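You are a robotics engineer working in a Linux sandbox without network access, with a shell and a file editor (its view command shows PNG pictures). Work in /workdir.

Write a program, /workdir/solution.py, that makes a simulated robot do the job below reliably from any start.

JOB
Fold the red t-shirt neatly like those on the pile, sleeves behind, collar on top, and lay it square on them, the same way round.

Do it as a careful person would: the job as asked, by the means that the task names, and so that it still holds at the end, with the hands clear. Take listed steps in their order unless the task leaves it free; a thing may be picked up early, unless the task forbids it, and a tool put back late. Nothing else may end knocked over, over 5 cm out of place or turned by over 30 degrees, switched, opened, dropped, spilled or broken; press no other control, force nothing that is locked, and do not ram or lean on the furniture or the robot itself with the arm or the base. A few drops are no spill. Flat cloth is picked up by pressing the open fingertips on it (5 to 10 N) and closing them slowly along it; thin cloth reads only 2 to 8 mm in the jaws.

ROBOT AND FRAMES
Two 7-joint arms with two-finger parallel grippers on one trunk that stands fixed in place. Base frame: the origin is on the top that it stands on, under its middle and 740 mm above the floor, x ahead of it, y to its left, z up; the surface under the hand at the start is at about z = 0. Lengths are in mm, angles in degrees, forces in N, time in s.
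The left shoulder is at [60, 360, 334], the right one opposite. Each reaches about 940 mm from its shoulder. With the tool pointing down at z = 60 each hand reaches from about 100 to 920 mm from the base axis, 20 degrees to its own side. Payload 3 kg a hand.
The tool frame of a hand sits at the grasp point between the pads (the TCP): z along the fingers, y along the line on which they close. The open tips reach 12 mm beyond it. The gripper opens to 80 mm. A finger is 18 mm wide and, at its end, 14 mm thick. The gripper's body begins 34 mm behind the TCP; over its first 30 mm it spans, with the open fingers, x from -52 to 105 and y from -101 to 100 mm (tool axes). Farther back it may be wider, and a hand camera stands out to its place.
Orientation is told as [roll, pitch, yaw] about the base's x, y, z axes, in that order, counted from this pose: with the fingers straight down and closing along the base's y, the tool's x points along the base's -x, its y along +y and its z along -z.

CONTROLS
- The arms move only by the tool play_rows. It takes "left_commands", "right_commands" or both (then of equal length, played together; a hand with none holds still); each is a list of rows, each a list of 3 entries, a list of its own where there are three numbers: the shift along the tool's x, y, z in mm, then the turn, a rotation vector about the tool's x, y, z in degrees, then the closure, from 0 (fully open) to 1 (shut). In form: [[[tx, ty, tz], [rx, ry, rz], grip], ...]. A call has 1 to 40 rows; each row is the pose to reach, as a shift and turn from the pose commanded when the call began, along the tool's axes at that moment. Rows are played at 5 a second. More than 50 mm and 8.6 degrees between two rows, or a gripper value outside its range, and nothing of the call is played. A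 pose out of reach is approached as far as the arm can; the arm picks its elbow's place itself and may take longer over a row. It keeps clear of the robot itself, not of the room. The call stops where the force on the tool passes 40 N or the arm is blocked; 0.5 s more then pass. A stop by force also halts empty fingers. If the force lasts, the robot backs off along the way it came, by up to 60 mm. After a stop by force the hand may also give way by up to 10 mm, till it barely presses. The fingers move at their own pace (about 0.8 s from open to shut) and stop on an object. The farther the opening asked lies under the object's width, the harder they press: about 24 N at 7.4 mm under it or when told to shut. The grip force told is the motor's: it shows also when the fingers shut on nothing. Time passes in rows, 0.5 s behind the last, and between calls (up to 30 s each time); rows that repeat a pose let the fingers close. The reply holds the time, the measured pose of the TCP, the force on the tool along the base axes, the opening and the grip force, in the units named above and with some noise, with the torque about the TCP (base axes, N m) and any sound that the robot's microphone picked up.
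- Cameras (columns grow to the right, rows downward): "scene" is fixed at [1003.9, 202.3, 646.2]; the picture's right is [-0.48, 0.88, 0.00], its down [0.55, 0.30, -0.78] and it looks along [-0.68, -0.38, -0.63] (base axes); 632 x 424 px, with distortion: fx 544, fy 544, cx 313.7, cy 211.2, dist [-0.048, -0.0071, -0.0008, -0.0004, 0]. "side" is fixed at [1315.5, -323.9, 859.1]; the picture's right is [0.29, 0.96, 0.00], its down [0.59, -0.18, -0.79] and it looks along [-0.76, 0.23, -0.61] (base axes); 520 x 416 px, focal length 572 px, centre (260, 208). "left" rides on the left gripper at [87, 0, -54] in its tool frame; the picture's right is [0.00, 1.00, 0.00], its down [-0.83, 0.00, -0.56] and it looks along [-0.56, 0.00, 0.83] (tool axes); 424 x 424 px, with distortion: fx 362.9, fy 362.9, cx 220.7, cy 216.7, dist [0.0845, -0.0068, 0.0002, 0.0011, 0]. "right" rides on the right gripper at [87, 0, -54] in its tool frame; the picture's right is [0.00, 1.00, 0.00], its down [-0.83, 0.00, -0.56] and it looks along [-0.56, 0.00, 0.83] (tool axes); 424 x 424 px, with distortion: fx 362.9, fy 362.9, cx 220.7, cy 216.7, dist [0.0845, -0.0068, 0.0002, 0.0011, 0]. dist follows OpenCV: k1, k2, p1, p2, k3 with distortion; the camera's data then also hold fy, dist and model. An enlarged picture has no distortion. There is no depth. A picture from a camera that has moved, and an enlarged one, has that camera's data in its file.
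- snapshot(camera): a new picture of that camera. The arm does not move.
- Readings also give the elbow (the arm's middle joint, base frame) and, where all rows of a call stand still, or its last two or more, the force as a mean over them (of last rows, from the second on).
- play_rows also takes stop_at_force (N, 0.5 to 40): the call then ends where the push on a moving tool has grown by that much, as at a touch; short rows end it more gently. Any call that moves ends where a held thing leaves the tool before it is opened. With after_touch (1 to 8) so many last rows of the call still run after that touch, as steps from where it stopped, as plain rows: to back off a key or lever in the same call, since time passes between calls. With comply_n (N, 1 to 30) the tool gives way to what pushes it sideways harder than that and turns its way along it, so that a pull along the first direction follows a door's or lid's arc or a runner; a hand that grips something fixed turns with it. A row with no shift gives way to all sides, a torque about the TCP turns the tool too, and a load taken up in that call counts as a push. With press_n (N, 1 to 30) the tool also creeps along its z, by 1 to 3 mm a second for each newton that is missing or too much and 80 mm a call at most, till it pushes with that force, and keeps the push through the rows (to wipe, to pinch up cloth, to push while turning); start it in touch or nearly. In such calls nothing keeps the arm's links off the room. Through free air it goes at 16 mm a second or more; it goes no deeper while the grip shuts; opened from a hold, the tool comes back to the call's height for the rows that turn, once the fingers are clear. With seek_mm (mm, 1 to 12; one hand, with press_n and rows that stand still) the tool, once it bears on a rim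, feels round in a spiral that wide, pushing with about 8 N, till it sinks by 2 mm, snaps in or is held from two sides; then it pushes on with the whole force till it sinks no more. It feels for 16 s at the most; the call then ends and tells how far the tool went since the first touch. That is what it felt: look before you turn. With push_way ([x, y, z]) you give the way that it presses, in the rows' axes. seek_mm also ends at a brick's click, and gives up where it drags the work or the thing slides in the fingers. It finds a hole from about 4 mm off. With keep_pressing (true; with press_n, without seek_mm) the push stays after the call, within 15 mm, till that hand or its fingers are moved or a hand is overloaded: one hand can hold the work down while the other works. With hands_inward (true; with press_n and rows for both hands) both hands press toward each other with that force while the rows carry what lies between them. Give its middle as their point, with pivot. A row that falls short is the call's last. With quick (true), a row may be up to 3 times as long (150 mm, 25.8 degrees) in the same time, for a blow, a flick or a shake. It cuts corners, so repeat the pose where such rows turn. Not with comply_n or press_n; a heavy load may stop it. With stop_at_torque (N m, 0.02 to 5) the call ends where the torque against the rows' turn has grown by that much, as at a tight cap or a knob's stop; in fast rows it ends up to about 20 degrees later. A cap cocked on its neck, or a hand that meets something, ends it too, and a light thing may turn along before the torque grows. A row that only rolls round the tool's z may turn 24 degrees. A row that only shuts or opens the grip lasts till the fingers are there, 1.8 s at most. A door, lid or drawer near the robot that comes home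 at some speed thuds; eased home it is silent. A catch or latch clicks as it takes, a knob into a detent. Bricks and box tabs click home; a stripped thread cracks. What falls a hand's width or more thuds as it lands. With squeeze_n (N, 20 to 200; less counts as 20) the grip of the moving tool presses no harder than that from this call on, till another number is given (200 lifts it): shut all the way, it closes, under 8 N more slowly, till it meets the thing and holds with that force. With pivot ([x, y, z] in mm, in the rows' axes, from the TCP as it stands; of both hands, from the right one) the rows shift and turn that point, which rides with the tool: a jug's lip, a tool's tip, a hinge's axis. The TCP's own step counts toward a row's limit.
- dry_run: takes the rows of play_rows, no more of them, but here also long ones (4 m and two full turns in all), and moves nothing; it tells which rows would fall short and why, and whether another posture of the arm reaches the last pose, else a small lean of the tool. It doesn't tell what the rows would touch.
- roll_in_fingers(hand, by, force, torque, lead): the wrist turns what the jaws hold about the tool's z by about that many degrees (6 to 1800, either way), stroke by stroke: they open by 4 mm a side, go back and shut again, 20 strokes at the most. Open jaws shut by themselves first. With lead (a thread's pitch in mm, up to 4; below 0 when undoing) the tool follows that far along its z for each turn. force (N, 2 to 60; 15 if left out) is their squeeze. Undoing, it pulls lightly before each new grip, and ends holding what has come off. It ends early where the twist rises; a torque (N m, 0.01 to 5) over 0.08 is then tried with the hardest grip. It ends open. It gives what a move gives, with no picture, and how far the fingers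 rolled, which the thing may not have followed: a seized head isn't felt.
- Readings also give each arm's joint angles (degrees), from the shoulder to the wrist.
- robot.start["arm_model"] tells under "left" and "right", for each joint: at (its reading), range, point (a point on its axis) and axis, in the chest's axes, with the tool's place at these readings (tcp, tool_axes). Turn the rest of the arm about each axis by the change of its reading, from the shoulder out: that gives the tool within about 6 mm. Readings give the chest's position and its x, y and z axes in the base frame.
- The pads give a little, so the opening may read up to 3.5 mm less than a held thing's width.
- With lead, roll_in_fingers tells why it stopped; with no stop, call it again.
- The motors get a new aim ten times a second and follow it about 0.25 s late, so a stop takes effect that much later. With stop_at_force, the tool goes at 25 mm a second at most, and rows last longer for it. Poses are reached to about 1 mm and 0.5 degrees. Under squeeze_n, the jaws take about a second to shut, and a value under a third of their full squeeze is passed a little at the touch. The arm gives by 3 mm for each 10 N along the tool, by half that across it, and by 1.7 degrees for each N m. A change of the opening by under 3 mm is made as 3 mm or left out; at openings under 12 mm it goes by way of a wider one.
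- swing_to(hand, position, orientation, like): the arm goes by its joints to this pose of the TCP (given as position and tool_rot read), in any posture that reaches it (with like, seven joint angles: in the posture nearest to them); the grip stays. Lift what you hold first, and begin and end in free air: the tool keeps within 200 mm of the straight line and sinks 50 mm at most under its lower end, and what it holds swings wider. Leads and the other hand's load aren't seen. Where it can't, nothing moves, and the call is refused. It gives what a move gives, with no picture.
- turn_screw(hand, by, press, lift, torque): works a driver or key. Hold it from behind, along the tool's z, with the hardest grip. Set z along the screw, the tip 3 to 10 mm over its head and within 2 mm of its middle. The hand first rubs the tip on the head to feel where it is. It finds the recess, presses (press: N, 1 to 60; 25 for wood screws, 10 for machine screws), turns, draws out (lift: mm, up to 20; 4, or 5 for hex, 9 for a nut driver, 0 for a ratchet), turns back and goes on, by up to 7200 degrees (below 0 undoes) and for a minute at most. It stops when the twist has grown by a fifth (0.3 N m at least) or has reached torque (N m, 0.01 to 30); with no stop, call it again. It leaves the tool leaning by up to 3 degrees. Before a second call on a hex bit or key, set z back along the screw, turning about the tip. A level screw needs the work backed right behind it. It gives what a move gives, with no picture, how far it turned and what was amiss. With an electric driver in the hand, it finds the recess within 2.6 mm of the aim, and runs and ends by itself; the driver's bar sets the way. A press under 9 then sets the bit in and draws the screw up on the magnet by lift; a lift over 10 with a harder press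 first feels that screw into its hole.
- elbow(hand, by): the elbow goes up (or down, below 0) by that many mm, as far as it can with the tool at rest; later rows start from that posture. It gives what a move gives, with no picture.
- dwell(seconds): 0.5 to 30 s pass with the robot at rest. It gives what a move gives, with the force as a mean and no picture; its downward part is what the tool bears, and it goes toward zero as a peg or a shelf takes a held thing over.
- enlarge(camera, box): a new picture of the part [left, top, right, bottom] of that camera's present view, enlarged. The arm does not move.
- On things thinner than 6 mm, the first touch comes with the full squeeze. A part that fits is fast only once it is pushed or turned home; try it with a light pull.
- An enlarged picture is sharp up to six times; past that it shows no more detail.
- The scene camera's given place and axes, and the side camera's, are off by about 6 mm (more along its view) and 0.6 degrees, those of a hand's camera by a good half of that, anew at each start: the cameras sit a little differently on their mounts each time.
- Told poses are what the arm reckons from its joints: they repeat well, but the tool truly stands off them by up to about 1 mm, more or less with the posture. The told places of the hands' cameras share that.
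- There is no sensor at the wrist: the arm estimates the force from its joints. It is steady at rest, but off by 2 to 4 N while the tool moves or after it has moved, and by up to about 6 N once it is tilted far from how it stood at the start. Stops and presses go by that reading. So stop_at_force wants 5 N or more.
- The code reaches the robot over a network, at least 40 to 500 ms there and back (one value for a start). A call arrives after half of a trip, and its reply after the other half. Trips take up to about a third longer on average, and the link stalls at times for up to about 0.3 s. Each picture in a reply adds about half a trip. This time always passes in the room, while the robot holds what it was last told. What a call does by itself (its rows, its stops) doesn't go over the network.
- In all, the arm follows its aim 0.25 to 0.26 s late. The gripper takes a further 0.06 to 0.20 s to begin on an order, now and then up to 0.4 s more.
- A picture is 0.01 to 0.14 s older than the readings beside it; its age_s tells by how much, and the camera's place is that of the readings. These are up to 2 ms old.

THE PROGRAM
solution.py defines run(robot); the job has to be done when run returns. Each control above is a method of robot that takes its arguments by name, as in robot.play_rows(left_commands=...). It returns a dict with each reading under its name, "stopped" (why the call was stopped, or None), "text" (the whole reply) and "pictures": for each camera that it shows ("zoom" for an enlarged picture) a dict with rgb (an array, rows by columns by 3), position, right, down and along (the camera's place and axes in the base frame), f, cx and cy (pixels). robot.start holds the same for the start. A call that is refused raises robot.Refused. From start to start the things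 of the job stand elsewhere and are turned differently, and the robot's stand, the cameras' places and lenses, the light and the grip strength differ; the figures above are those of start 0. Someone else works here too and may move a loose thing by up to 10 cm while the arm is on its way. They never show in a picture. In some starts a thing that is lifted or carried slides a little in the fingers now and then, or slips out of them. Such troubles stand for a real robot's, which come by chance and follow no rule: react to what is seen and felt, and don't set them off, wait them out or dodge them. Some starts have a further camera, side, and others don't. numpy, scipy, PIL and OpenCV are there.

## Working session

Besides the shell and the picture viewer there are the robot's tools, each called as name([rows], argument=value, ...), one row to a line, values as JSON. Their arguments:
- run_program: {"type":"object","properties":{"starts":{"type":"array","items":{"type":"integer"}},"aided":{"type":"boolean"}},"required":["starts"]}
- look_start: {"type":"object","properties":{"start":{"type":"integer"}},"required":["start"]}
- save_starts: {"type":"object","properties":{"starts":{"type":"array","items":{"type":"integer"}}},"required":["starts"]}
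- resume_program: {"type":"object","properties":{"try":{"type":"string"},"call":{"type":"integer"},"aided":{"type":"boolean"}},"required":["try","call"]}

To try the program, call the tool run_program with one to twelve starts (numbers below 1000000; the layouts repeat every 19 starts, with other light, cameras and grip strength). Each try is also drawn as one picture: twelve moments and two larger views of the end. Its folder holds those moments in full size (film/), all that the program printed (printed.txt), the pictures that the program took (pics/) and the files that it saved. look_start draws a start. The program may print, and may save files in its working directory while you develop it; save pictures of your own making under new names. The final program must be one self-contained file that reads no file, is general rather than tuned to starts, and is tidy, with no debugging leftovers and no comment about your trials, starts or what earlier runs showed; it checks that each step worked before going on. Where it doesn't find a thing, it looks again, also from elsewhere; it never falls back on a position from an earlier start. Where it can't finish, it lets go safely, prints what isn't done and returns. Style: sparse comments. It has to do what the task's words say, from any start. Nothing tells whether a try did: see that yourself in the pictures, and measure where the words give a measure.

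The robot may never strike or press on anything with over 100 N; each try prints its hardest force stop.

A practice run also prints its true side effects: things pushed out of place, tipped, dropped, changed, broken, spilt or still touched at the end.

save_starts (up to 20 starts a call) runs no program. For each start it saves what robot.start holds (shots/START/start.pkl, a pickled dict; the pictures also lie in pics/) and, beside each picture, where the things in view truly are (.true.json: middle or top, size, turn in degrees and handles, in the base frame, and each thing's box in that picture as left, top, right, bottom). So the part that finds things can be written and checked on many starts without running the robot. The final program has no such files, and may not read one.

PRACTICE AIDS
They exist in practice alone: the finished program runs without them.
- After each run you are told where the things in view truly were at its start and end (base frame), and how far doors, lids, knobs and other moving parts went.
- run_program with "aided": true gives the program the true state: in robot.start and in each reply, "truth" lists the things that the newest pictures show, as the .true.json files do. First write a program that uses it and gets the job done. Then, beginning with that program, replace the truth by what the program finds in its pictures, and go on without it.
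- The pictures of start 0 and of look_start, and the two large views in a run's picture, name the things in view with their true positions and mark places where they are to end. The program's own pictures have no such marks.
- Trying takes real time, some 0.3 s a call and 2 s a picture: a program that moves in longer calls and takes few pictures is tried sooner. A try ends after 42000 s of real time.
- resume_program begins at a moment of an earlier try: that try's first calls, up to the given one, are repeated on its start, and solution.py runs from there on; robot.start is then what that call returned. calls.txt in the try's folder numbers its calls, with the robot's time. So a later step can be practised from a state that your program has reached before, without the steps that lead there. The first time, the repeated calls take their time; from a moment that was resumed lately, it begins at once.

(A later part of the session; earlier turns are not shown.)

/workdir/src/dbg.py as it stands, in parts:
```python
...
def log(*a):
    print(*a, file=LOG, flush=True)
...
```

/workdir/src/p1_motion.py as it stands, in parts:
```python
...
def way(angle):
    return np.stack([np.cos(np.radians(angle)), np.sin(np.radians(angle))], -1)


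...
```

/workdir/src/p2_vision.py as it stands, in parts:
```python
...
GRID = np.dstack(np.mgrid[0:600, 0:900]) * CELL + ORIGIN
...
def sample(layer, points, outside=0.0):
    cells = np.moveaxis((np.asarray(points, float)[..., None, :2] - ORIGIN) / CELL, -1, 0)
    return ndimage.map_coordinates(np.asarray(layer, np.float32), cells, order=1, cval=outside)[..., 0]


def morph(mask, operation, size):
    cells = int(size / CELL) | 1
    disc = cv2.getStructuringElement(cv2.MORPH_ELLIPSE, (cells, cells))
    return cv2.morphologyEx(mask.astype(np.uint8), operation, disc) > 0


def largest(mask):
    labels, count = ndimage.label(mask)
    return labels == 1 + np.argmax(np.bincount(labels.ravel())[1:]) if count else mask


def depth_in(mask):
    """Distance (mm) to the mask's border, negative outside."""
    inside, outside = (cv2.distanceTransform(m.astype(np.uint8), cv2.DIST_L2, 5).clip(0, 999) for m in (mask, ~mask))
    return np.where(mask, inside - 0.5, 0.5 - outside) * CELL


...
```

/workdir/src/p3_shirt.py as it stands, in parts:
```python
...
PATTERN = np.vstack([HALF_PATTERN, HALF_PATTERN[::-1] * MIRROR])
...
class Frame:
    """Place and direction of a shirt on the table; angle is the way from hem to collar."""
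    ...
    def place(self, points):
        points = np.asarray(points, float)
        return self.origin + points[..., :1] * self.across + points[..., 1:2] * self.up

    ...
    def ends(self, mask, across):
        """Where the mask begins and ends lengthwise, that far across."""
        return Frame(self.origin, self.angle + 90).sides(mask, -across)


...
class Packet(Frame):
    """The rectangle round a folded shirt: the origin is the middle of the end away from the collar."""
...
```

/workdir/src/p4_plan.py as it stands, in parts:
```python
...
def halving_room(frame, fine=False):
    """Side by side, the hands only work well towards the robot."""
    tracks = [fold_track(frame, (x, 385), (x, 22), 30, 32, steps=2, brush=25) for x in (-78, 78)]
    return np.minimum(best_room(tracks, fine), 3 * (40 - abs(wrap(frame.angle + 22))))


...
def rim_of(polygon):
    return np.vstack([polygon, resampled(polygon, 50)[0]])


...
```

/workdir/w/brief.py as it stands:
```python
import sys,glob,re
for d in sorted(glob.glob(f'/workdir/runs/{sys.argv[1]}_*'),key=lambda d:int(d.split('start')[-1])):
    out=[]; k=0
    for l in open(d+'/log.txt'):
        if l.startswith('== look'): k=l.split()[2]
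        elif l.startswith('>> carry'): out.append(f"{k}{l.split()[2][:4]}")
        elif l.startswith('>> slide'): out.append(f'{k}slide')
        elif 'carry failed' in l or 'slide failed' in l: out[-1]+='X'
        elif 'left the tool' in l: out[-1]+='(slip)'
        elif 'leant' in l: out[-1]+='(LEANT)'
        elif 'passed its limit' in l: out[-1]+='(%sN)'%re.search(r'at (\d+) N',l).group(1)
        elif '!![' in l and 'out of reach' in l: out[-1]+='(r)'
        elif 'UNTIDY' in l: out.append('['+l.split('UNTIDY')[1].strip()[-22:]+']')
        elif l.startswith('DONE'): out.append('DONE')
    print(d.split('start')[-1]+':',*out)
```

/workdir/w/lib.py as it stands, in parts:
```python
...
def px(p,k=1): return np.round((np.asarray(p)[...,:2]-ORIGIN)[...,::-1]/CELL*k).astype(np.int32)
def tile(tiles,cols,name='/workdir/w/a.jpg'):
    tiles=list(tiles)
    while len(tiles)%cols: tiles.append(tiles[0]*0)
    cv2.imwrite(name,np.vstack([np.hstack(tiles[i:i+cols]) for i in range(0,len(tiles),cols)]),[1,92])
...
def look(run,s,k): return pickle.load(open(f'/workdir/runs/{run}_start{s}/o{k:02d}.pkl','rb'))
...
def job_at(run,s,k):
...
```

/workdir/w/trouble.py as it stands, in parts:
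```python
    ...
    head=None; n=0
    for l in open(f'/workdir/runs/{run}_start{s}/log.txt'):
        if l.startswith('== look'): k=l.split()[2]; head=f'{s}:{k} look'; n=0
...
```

```bash
cd /workdir; cat src/dbg.py; cat w/ed.py; cat w/lib.py; cat w/t24.py
```

```text
import os, pickle, json, time, sys, traceback
T0 = time.time()
LOG = open('log.txt', 'a')
SEQ = [0]
def tru(r, name='red t'):
    t = [t for t in r.get('truth', []) if name in t['name']]
    return t[0] if t else None
def log(*a):
    print(*a, file=LOG, flush=True)
def ri(v):
    return None if v is None else np.round(np.array(v, float)).astype(int).tolist()
class Spy:
    def __init__(self, robot):
        self.r, self.start, self.Refused, self.n, self.last, self.clock = robot, robot.start, robot.Refused, 0, robot.start, 0
        if 'left_elbow' not in self.start: self.start = robot.dwell(seconds=0.5)
    def __getattr__(self, name):
        def call(**kw):
            try:
                r = getattr(self.r, name)(**kw)
            except self.Refused as e:
                log(' !! refused', name, str(e)[:200]); raise
            self.n += 1
            self.last = r
            if name == 'snapshot': self.eye = kw['camera']
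            if 'left_position' in r and name not in ('snapshot', 'enlarge'):
                self.clock = r['clock']
                f = sys._getframe(1)
                while f.f_code.co_name in ('play', 'follow', 'lift_elbows'): f = f.f_back
                extra = [l for l in r['text'].split('\n') if not l.startswith(('left_', 'right_', 'clock', 'chest', 'left joints', 'right joints', 'stops so'))]
                hs = [h for h in HANDS if h + '_commands' in kw or kw.get('hand') == h]
                log(f" #{self.n} {f.f_code.co_name} {'n%d' % len(kw[hs[0] + '_commands']) if name == 'play_rows' else name + str(ri(r[hs[0] + '_elbow']))} R{time.time() - T0:.0f} t{r['clock']}", *[f"{h[0]}{ri(r[h + '_position'][:2])} z{r[h + '_position'][2]} w{r[h + '_grip_width']} F{r[h + '_ft_force'][2]:.0f}" for h in hs], ('!!' if name != 'elbow' else '') + str(extra) if extra else '')
                with open('full.jsonl', 'a') as o: o.write(json.dumps({'n': self.n, **{k: v for k, v in r.items() if k.startswith(('left_', 'right_', 'clock'))}}) + '\n')
            return r
        return call
LAST = {}
def draw(tag, tracks=()):
    view = LAST['view']
    im = cv2.resize(np.ascontiguousarray(view.rgb[:, :, ::-1]), None, fx=2, fy=2)
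    px = lambda p: np.round((np.asarray(p)[..., :2] - ORIGIN)[..., ::-1] / CELL * 2).astype(np.int32)
    t = LAST['truth']
    if t:
        for n, q in zip(['H1', 'H2', 'S2', 'S1', 'N'], t['own_corners'] + [t['neck']]):
            cv2.circle(im, tuple(map(int, px(q))), 3, (0, 255, 255), -1)
            cv2.putText(im, n, tuple(map(int, px(q))), 0, 0.7, (0, 255, 255), 2)
    for q in tracks:
        cv2.polylines(im, [px(q)], False, (255, 255, 255), 1); cv2.circle(im, tuple(map(int, px(q[0]))), 9, (255, 255, 255), 3)
    x, y = px(middle_of(view.shirt if area(view.shirt) > 8000 and 'pile' not in tag else view.seen))
    im = cv2.copyMakeBorder(im, 320, 320, 320, 320, 0)[y:y + 640, x:x + 640]
    if LAST.get('file'): os.remove(LAST['file'])
    LAST['file'] = f'v{SEQ[0]:02d}_{tag}.jpg'
    cv2.imwrite(LAST['file'], im)
BUDGET = [1e9]
SP = []
class Spreader(Spreader):
    def __init__(self, *a):
        super().__init__(*a); SP[:] = [self]
    def lay_flat(self, points, stretch, flip, short):
        t = time.time(); p = super().lay_flat(points, stretch, flip, short)
        log('   lay', 'flip' * int(flip), round(stretch), short, bool(p), f'{time.time() - t:.0f}s')
        return p
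class Untidy(Untidy):
    def __init__(self, why):
        super().__init__(why); log(' !! UNTIDY', why)
class Eyes(Eyes):
    def look(self, target, height=650.0, level=4.0):
        view = super().look(target, height, level)
        SEQ[0] += 1
        r = self.robot.last
        LAST.update(view=view, truth=tru(r), file=None)
        pickle.dump({'pic': view.picture, 'truth': tru(r), 'all': r.get('truth'), 'level': level, 'free': np.packbits(self.free), 'released': self.arms.released, 'history': list(SP[0].history if SP else []), 'call': self.robot.n, 'errors': self.errors, 'places': dict(self.places)}, open(f'o{SEQ[0]:02d}.pkl', 'wb'))
        f = sys._getframe(1)
        tag = f.f_locals.get('name', 'x') if f.f_code.co_name == 'find' else f.f_code.co_name
        draw(tag)
        b = tru(r, 'blue t')
        log('== look', SEQ[0], tag, f'call{self.robot.n} t{self.robot.clock:.0f}', *([tru(r)['lies_open'], tru(r)['top_z']] if tru(r) else []), *(['blue', ri(b['centre']), b['yaw']] if b and level > 20 else []))
        return view
class Hands(Hands):
    def carry(self, tracks, *a, **k):
        f = sys._getframe(1)
        tag = f.f_locals.get('name', f.f_code.co_name)
        if f.f_code.co_name == 'spread_out' and self.robot.clock > BUDGET[0]: raise Failed('budget')
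        margin, paths = assign_hands(tracks)
        log('>> carry', tag, round(float(margin)), {h[0]: ri(p[[0, -2], :5]) for h, p in paths.items()})
        draw(tag, tracks)
        ok = super().carry(tracks, *a, **k)
        if not ok: log(' !! carry failed')
        return ok
    def slide(self, path, force):
        log('>> slide', ri(path[[0, -1]]))
        ok = super().slide(path, force)
        if not ok: log(' !! slide failed')
        return ok
class Job(Job):
    def __init__(self, robot):
        self.robot = Spy(robot)
        START[0] = robot.start
        super().__init__(self.robot)
    def measure(self, *a, **k):
        view, p = super().measure(*a, **k)
        log('   measured', ri(p.middle), ri(p.angle), ri(p.size), round(p.fullness, 3), 'bulge', round(p.bulge()), p.shows_collar(), area(view.chest()), [ri(p.sides(view.shirt, y * p.size[1])) for y in (0.08, 0.35, 0.6, 0.85)])
        if sys._getframe(1).f_code.co_name in ('halve', 'square_up'): self.oblique(p.middle, 'packet')
        return view, p
    def side_tracks(self, mask, fit, side, gap):
        log('   side', side, ri(fit.origin), ri(fit.angle), [ri(fit.sides(mask, y)) for y in (35, 130, 250, 337, 385)])
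        return super().side_tracks(mask, fit, side, gap)
    def check_strip(self, p):
        log('   strip', ri(p.middle), ri(p.angle), ri(p.size), round(p.fullness, 3), [ri(p.sides(p.mask, y)) for y in (25, 130, 250, 327, 375)])
        super().check_strip(p)
    def work(self):
        try:
            super().work(); log('DONE')
        except BaseException:
            log(' !! ' + traceback.format_exc()[-900:]); raise
    def oblique(self, point, tag):
        for cam in ('side', 'scene'):
            p = START[0]['pictures'].get(cam)
            if p is None: continue
            u, v = project(p, [*point, 30]); h = 190 * p['f'] / length(np.r_[point, 30] - p['position'])
            H, W = p['rgb'].shape[:2]; h = min(h, 200)
            if not (0 < u < W and 0 < v < H): continue
            u, v = np.clip(u, h, W - h), np.clip(v, h, H - h)
            z = self.robot.enlarge(camera=cam, box=ri([u - h, v - h, u + h, v + h]))['pictures']['zoom']
            cv2.imwrite(f's{SEQ[0]:02d}_{tag}_{cam}.jpg', z['rgb'][:, :, ::-1])
START = [None]
def sub(p,*pairs):
    p='/workdir/src/'+p; s=open(p).read()
    for a,b in pairs:
        assert s.count(a)==1,(p,a,s.count(a))
        s=s.replace(a,b)
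    open(p,'w').write(s)
import glob,json,sys,re,pickle
exec(''.join(open(f).read() for f in sorted(glob.glob('/workdir/src/p[0-9]*.py'))))
def loadpic(f):
    p=json.load(open(f[:-4]+'.json'))
    p={k:(np.array(v) if isinstance(v,list) else v) for k,v in p.items()}
    p['rgb']=cv2.imread(f)[:,:,::-1].copy()
    return p
def px(p,k=1): return np.round((np.asarray(p)[...,:2]-ORIGIN)[...,::-1]/CELL*k).astype(np.int32)
def tile(tiles,cols,name='/workdir/w/a.jpg'):
    tiles=list(tiles)
    while len(tiles)%cols: tiles.append(tiles[0]*0)
    cv2.imwrite(name,np.vstack([np.hstack(tiles[i:i+cols]) for i in range(0,len(tiles),cols)]),[1,92])
def crop(im,c,half,size):
    x,y=px(c); h=int(half/CELL)
    im=cv2.copyMakeBorder(im,h,h,h,h,0)
    return cv2.resize(im[y:y+2*h,x:x+2*h],(size,size),interpolation=cv2.INTER_AREA if size<2*h else cv2.INTER_CUBIC)
def look(run,s,k): return pickle.load(open(f'/workdir/runs/{run}_start{s}/o{k:02d}.pkl','rb'))
def ortho(pics,g,z=4.0):
    g=np.dstack([g,np.full(g.shape[:2],z)]); im=None
    for p in pics:
        uv=np.nan_to_num(project(p,g),nan=-9).astype(np.float32)-.5
        r=cv2.remap(np.ascontiguousarray(p['rgb']),uv[...,0],uv[...,1],cv2.INTER_CUBIC)
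        ok=(uv>1).all(-1)&(uv[...,0]<p['rgb'].shape[1]-2)&(uv[...,1]<p['rgb'].shape[0]-2)
        if im is None: im=r
        else: im[ok]=r[ok]
    return im[:,:,::-1].copy()
def job_at(run,s,k):
    o=look(run,s,k)
    class Rb: start=pickle.load(open(f'/workdir/shots/{int(s)%19}/start.pkl','rb'))
    j=Job(Rb); v=View(o['pic'],o['level'])
    j.eyes.free=np.unpackbits(o['free'])[:GRID.shape[0]*GRID.shape[1]].reshape(GRID.shape[:2])>0; j.eyes.known[:]=True
    j.eyes.places=o.get('places',{}); j.eyes.map_table(v); j.hands.released=o['released']
    j.sp=Spreader(j.eyes,j.hands); j.sp.history=o['history']; j.size=np.array([188.,227])
    b=[t for t in (o['all'] or []) if 'blue t' in t['name']]
    F=Frame(b[0]['centre'][:2],b[0]['yaw']+90) if b else Frame(j.eyes.places['pile'],90+45*(int(s)%19 in(2,10,18)))
    j.eyes.pile=Packet((abs(F.local(GRID))<[90,108]).all(-1),F.angle)
    return j,v,o
exec(open('/workdir/w/lib.py').read())
import time
T=[]; run=sys.argv[1]
for a in sys.argv[2:]:
    if '/' in a: run,a=a.split('/')
    s,k=map(int,a.split(':'))
    j,v,o=job_at(run,s,k); fits=fit_pattern(v.shirt); t=time.time(); L=[]
    orig=j.sp.lay_flat
    def lf(points,stretch,flip,short):
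        p=orig(points,stretch,flip,short); L.append(f"{'F'*int(flip)}{short}{'+' if p else '-'}"); return p
    j.sp.lay_flat=lf
    name,(tr,mid)=next(m for m in j.sp.moves(v,fits) if m[1])
    def show(tr):
        m,paths=assign_hands(tr); return round(m),{h[0]:p[[0,-2],:4].round().astype(int).tolist() for h,p in paths.items()}
    print(a,'flat',lies_flat(v.shirt,fits[0]),'up',v.face_up(),round(wrap(fits[0].angle)),round(fits[0].score,2),' '.join(L),name,*show(tr),round(time.time()-t))
    im=np.ascontiguousarray(v.rgb[:,:,::-1]); im[(j.eyes.clearance<0)]//=2; im[(j.eyes.clearance>0)&~v.seen]=60
    for q in tr: cv2.polylines(im,[px(q)],False,(255,255,255),1); cv2.circle(im,tuple(map(int,px(q[0]))),5,(255,255,255),2); cv2.circle(im,tuple(map(int,px(q[-2]))),5,(0,255,0),2)
    if name=='swap':
        P=np.array([q[-2,:2] for q in tr]); body=P.mean(0)+5*(tr[0][-2]-tr[0][-1])[:2]
        P=facing_out(P,length(GRID-body)<30); L.clear(); p=lf(P,0,False,0) or lf(P,0,False,25) or lf(P,0,False,50)
        print('     then',L,p and show(p[0]))
        for q in (p[0] if p else []): cv2.polylines(im,[px(q)],False,(255,255,0),1)
    im=im[50:500,150:700].copy(); cv2.putText(im,a+name,(5,20),0,.7,(255,255,255),2); T.append(cv2.resize(im,None,fx=.8,fy=.8))
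tile(T,4)
```

```bash
cd /workdir; python w/brief.py 026 2>&1 | cut -c1-420 | head -80; cat w/lays.py
```

```text
94: 5hang 6hang 7ends(48N) 8shouX 9corn 10shou(r)(r)(r)(r)(r)(r)(r)(r)(r)(r)X 11corn(r)(r)(r)(r)(r)(r)X(r) 12hang 13ends 14shou(51N) 15swap
95: 5hang 6hang 7shou(r)(r)(r)(r)(r)(r)X(r)(r)(r) 8corn(60N) 9swap 10hem 12hem 14shou 15hem 17hem(51N) 19shou 20corn
96: 5hang 6hang 7ends 8corn 9shou 10corn 11shou 12swap 13hem(r) 15shou 16hem 18hem 20fold 21fold 22fold 23halv [lded shirt is not neat]
97: 5hang 6hang 7ends(47N) 8swap 9hem 11hem 13shou(r)(r)(r) 14fold(51N)(64N) 15fold 16halv(40N)X 17halv(40N)X 18halv(LEANT)(LEANT) 20slide 22stac [lded shirt is not neat]
98: 5hang 6hang 7ends 8shou(r) 9swap 10hem 12fold 13fold 14halv(r) 16slide 18stac DONE
99: 5hang 6hang 7ends(51N) 8shou 9hem 11fold 12fold(r)(r)(r) 13halv 15slide 17stac DONE
101: 5hang 6hang 7shou 8corn 9swap 10hem 12fold 14fold(52N) 15halv 17slide 19stac DONE
105: 5hang 6hang 7hang 8shou 9swap(59N) 10hem(49N)(r)(r)(r) 12fold(68N)(46N) 13fold 14halv 16slide 18stac DONE
106: 5hang 6hang 7ends 8shou(r)(r)(r)X 9corn 10hem(r)(r)(r)X 11hem 13fold 14fold 15slide 16halv [lded shirt is not neat] 18hang 19hang
107: 5hang 6hang 7ends 8shou 9shou(slip)X 10corn 12swap 13hem 15fold 17fold 18halv 20slide 22stac DONE
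109: 5hang 6hang 7ends 8hem(48N) 10swap(49N) 11hem 13fold 14fold 15halv 17slide 19stac DONE
113: 5hang 6hang 7hang 8shou 9hang 10shou 12corn 13hem 15foldX [ed while it was folded] 17hem 19shou(55N) 20fold 21fold(51N) 22halv 24slide 26stac DONE
exec(open('/workdir/w/lib.py').read())
import ast
R=[]
for run in sys.argv[1:]:
  for d in sorted(glob.glob(f'/workdir/runs/{run}_*')):
    s=d.split('start')[-1]; cur=None
    for l in open(d+'/log.txt'):
        if l.startswith('== look'): k=int(l.split()[2])
        if 'carry failed' in l: cur=None
        if l.startswith('>> carry'):
            if cur:
                j,v,o=job_at(run,s,k); f=fit_pattern(v.shirt)[0]; m=v.shirt
                ends=f.local([cur[1][h][1][:2] for h in 'lr'])
                border = f.local(outline(m)[0]); beyond = np.array([-cv2.pointPolygonTest(PATTERN.astype(np.float32), p, True) for p in border.tolist()]); body = abs(EDGE[:, 0]) < 135
                why=[n for n,ok in (('side',f.shows([158,125],95)>.8),('shoulder',f.shows([95,415],50)>.6),('hemcov',f.cover[body].min()>-34),('topcov',f.cover[body&(EDGE[:,1]>200)].min()>-20),('beyond',beyond[abs(border[:,1]-300)>100].max()<16),('width',min(np.ptp(f.sides(m,u)) for u in(50,120,190))>298),('cuff',abs(f.sides(m,340)).min()>178),('UP',not v.face_up())) if not ok]
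                R.append((cur[0],f'{run}/{s}:{k}',round(f.score,2),*ends.mean(0).round().astype(int).tolist(),'turn',round(wrap(heading(ends[1]-ends[0]),180)),'span',round(length(ends[1]-ends[0])),'room',round(folding_room(f[None],True)[0]),*why,'->',l.split()[2][:4]))
            cur=(l.split()[2],ast.literal_eval(l[l.index('{'):])) if l.split()[2] in('hem','shoulders') else None
for r in sorted(R): print(r[0][:3],*r[1:])
```

```bash
cd /workdir; cat > w/t48.py <<'E'
exec(open('/workdir/w/lib.py').read())
import ast
R=[]
for run in sys.argv[1:]:
  for d in sorted(glob.glob(f'/workdir/runs/{run}_*')):
    s=d.split('start')[-1]
    for l in open(d+'/log.txt'):
        if l.startswith('== look'): k=int(l.split()[2])
        if l.startswith('>> carry'):
            o=look(run,s,k); free=np.unpackbits(o['free'])[:GRID.shape[0]*GRID.shape[1]].reshape(GRID.shape[:2])>0
            C=depth_in(largest(morph(~morph(~free, cv2.MORPH_OPEN, 10), cv2.MORPH_OPEN, 60)))
            P=ast.literal_eval(l[l.index('{'):])
            iso=min(sample(C,p[0][:2],-99) for p in P.values())
            dr=min(sample(C,p[0][:2]+sd*25*way(p[0][3]+90),-99) for p in P.values() for sd in(-1,1))
            R.append((round(float(dr)),round(float(iso)),f'{run}/{s}:{k}',l.split()[2],[p[0][:2] for p in P.values()]))
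print(len(R))
for r in sorted(R)[:40]: print(*r)
E
python w/t48.py 025 026
```

```text
302
-24 1 025/67:13 fold_sides [[294, 121], [573, -11]]
-18 6 026/97:15 fold_sides [[361, 150], [592, -37]]
-15 7 026/113:12 corners [[300, 100], [544, 10]]
-10 13 025/67:20 shoulders [[472, -68], [384, -326]]
-8 16 026/105:13 fold_sides [[296, 139], [559, -17]]
-8 16 026/113:21 fold_sides [[344, 167], [578, -34]]
-6 16 025/67:8 shoulders [[482, -118], [436, -312]]
-2 21 025/67:14 halve [[529, -173], [435, -277]]
0 9 026/101:8 corners [[300, -98], [398, 176]]
1 23 026/94:8 shoulders [[498, -92], [416, -324]]
2 27 025/89:21 hang [[674, -120]]
3 26 026/94:13 ends [[620, -94], [178, 34]]
6 29 026/97:16 halve [[569, -154], [459, -254]]
7 31 025/78:14 fold_sides [[302, 157], [547, -29]]
8 29 026/97:8 swap [[456, 64], [570, -152]]
10 33 025/78:21 shoulders [[470, -112], [376, -348]]
11 32 026/97:17 halve [[562, -151], [454, -249]]
13 37 026/113:22 halve [[568, -142], [473, -246]]
14 34 026/97:18 halve [[560, -149], [451, -248]]
14 37 025/86:8 corners [[300, 72], [542, -34]]
15 39 025/67:22 shoulders [[498, -28], [388, -276]]
16 20 025/67:10 hem [[114, 24], [346, 186]]
16 38 025/86:13 left [[216, 98], [524, -18]]
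20 45 025/89:12 fold_sides [[624, 101], [317, 141]]
23 46 026/101:14 fold_sides [[310, 139], [593, 72]]
24 45 025/75:19 corners [[178, 120], [458, 40]]
25 50 026/105:14 halve [[517, -176], [425, -276]]
28 53 025/62:17 stack [[560, -236]]
29 37 025/66:12 hem [[266, 132], [532, 182]]
29 54 026/98:18 stack [[565, -283]]
30 47 026/94:11 corners [[404, -206], [236, -14]]
30 51 025/65:7 ends [[334, -228], [526, 144]]
31 56 025/74:20 stack [[564, -335]]
31 57 026/99:17 stack [[619, -235]]
32 56 025/64:16 fold_sides [[279, 130], [589, 114]]
32 57 025/57:27 stack [[611, -282]]
32 57 025/64:32 stack [[613, -386]]
32 57 025/65:16 fold_sides [[283, 124], [587, 106]]
32 57 026/101:19 stack [[561, -384]]
32 57 026/107:22 stack [[566, -306]]
```

```bash
cd /workdir; cat > w/t49.py <<'E'
exec(open('/workdir/w/lib.py').read())
import ast
T=[]
for a in sys.argv[1:]:
    run,a2=a.split('/'); s,k0=a2.split(':')
    for l in open(f'/workdir/runs/{run}_start{s}/log.txt'):
        if l.startswith('== look'): k=int(l.split()[2])
        if l.startswith('>> carry') and k==int(k0): P=ast.literal_eval(l[l.index('{'):])
    j,v,o=job_at(run,s,int(k0))
    im=np.ascontiguousarray(v.rgb[:,:,::-1]); im[abs(j.eyes.clearance)<1.5]=(0,255,0)
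    for p in P.values():
        for sd in(-1,1): cv2.circle(im,tuple(map(int,px(p[0][:2]+sd*22*way(p[0][3]+90)))),4,(255,255,255),1)
    im=im[120:520,220:620].copy(); cv2.putText(im,a,(5,20),0,.6,(255,255,255),2); T.append(cv2.resize(im,None,fx=1.25,fy=1.25))
tile(T,3)
E
python w/t49.py 025/67:13 026/97:15 026/113:12 026/94:8 026/97:16 026/101:8
```

```text
(no output)
```

View /workdir/w/a.jpg

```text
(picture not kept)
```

```bash
cd /workdir; cat > w/t50.py <<'E'
exec(open('/workdir/w/lib.py').read())
import ast
for run in sys.argv[1:]:
  for d in sorted(glob.glob(f'/workdir/runs/{run}_*')):
    s=d.split('start')[-1]; last=None; lk=None
    for l in open(d+'/log.txt'):
        if l.startswith('== look'): k=int(l.split()[2])
        if l.startswith('   side 1') and last!='fold_sides':
            j,v,o=job_at(run,s,k); m=re.match(r'   side 1 (\[.*?\]) (-?\d+)',l); f=Frame(ast.literal_eval(m[1]),float(m[2]))
            c=lambda w: round(float(sample(j.eyes.clearance,f.place(rim_of(np.clip(PATTERN,[-w,0],[w,500]))),-99).min()))
            print(f'{run}/{s}:{k}','45' if int(s)%19 in(2,10,18) else '  ',last,'lay',c(150),c(170),c(195))
        if l.startswith('   strip') and lk!=k:
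            lk=k; j,v,o=job_at(run,s,k); m=re.match(r'   strip (\[.*?\]) (-?\d+)',l); p=Packet(v.shirt,float(m[2]))
            fg=p.place([[x,p.ends(p.mask,x)[1]+8] for x in(-78,78)])
            print('        strip',k,round(float(sample(j.eyes.clearance,rim_of(p.corners),-99).min())),'fingers',round(float(sample(j.eyes.clearance,fg,-99).min())),'room',round(float(halving_room(p[None],True)[0])),round(p.angle))
        if l.startswith('>> carry'): last=l.split()[2]
E
python w/t50.py 024 025 026
```

```text
025/57:19    hem lay 58 58 58
        strip 23 58 fingers 65 room 19 -7
025/58:12    hem lay 75 75 63
        strip 14 69 fingers 87 room 20 3
025/58:21    hem lay 90 87 71
        strip 23 85 fingers 167 room -333 -173
        strip 24 88 fingers 167 room -333 -173
        strip 25 88 fingers 167 room -333 -173
025/62:11    hem lay 55 50 50
        strip 13 80 fingers 96 room 16 -55
025/64:15    hem lay 42 34 31
        strip 17 78 fingers 87 room 18 -8
025/64:26    shoulders lay 41 33 33
        strip 28 52 fingers 55 room 19 -10
025/65:15    hem lay 45 38 35
        strip 17 77 fingers 89 room 19 -9
025/66:14    hem lay 71 52 25
        strip 16 76 fingers 87 room 17 -5
025/67:12 45 hem lay 4 -4 -5
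        strip 14 -11 fingers -3 room 20 -41
025/74:14    hem lay 60 52 52
        strip 16 67 fingers 79 room 18 -16
025/78:13 45 hem lay 35 31 6
        strip 15 30 fingers 43 room 11 -46
025/89:12    hem lay 45 46 23
        strip 15 34 fingers 137 room -354 -180
        strip 16 59 fingers 134 room -355 180
025/89:25    shoulders lay 42 35 35
        strip 28 40 fingers 55 room 19 -26
026/101:12    hem lay 16 9 9
        strip 15 42 fingers 52 room 18 -22
026/105:12 45 hem lay 19 19 17
        strip 14 24 fingers 28 room 10 -45
026/106:13    hem lay 30 24 24
        strip 15 76 fingers 136 room 4 -40
        strip 16 94 fingers 117 room 18 -38
026/107:15    hem lay 74 74 74
        strip 18 59 fingers 71 room 17 -19
026/109:13    hem lay 69 62 62
        strip 15 83 fingers 105 room 18 -17
026/113:15 45 hem lay 20 17 17
026/113:20 45 shoulders lay 10 4 -21
        strip 22 4 fingers 19 room 15 -44
026/96:20    hem lay 78 78 78
        strip 23 66 fingers 82 room 18 7
026/97:14 45 shoulders lay 1 -3 -27
        strip 16 -10 fingers 7 room 18 -48
        strip 17 -14 fingers 6 room 18 -48
        strip 18 -14 fingers 7 room 18 -48
026/98:12    hem lay 71 71 71
        strip 14 60 fingers 74 room 16 -28
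026/99:11    hem lay 54 54 54
        strip 13 47 fingers 57 room 17 11
```

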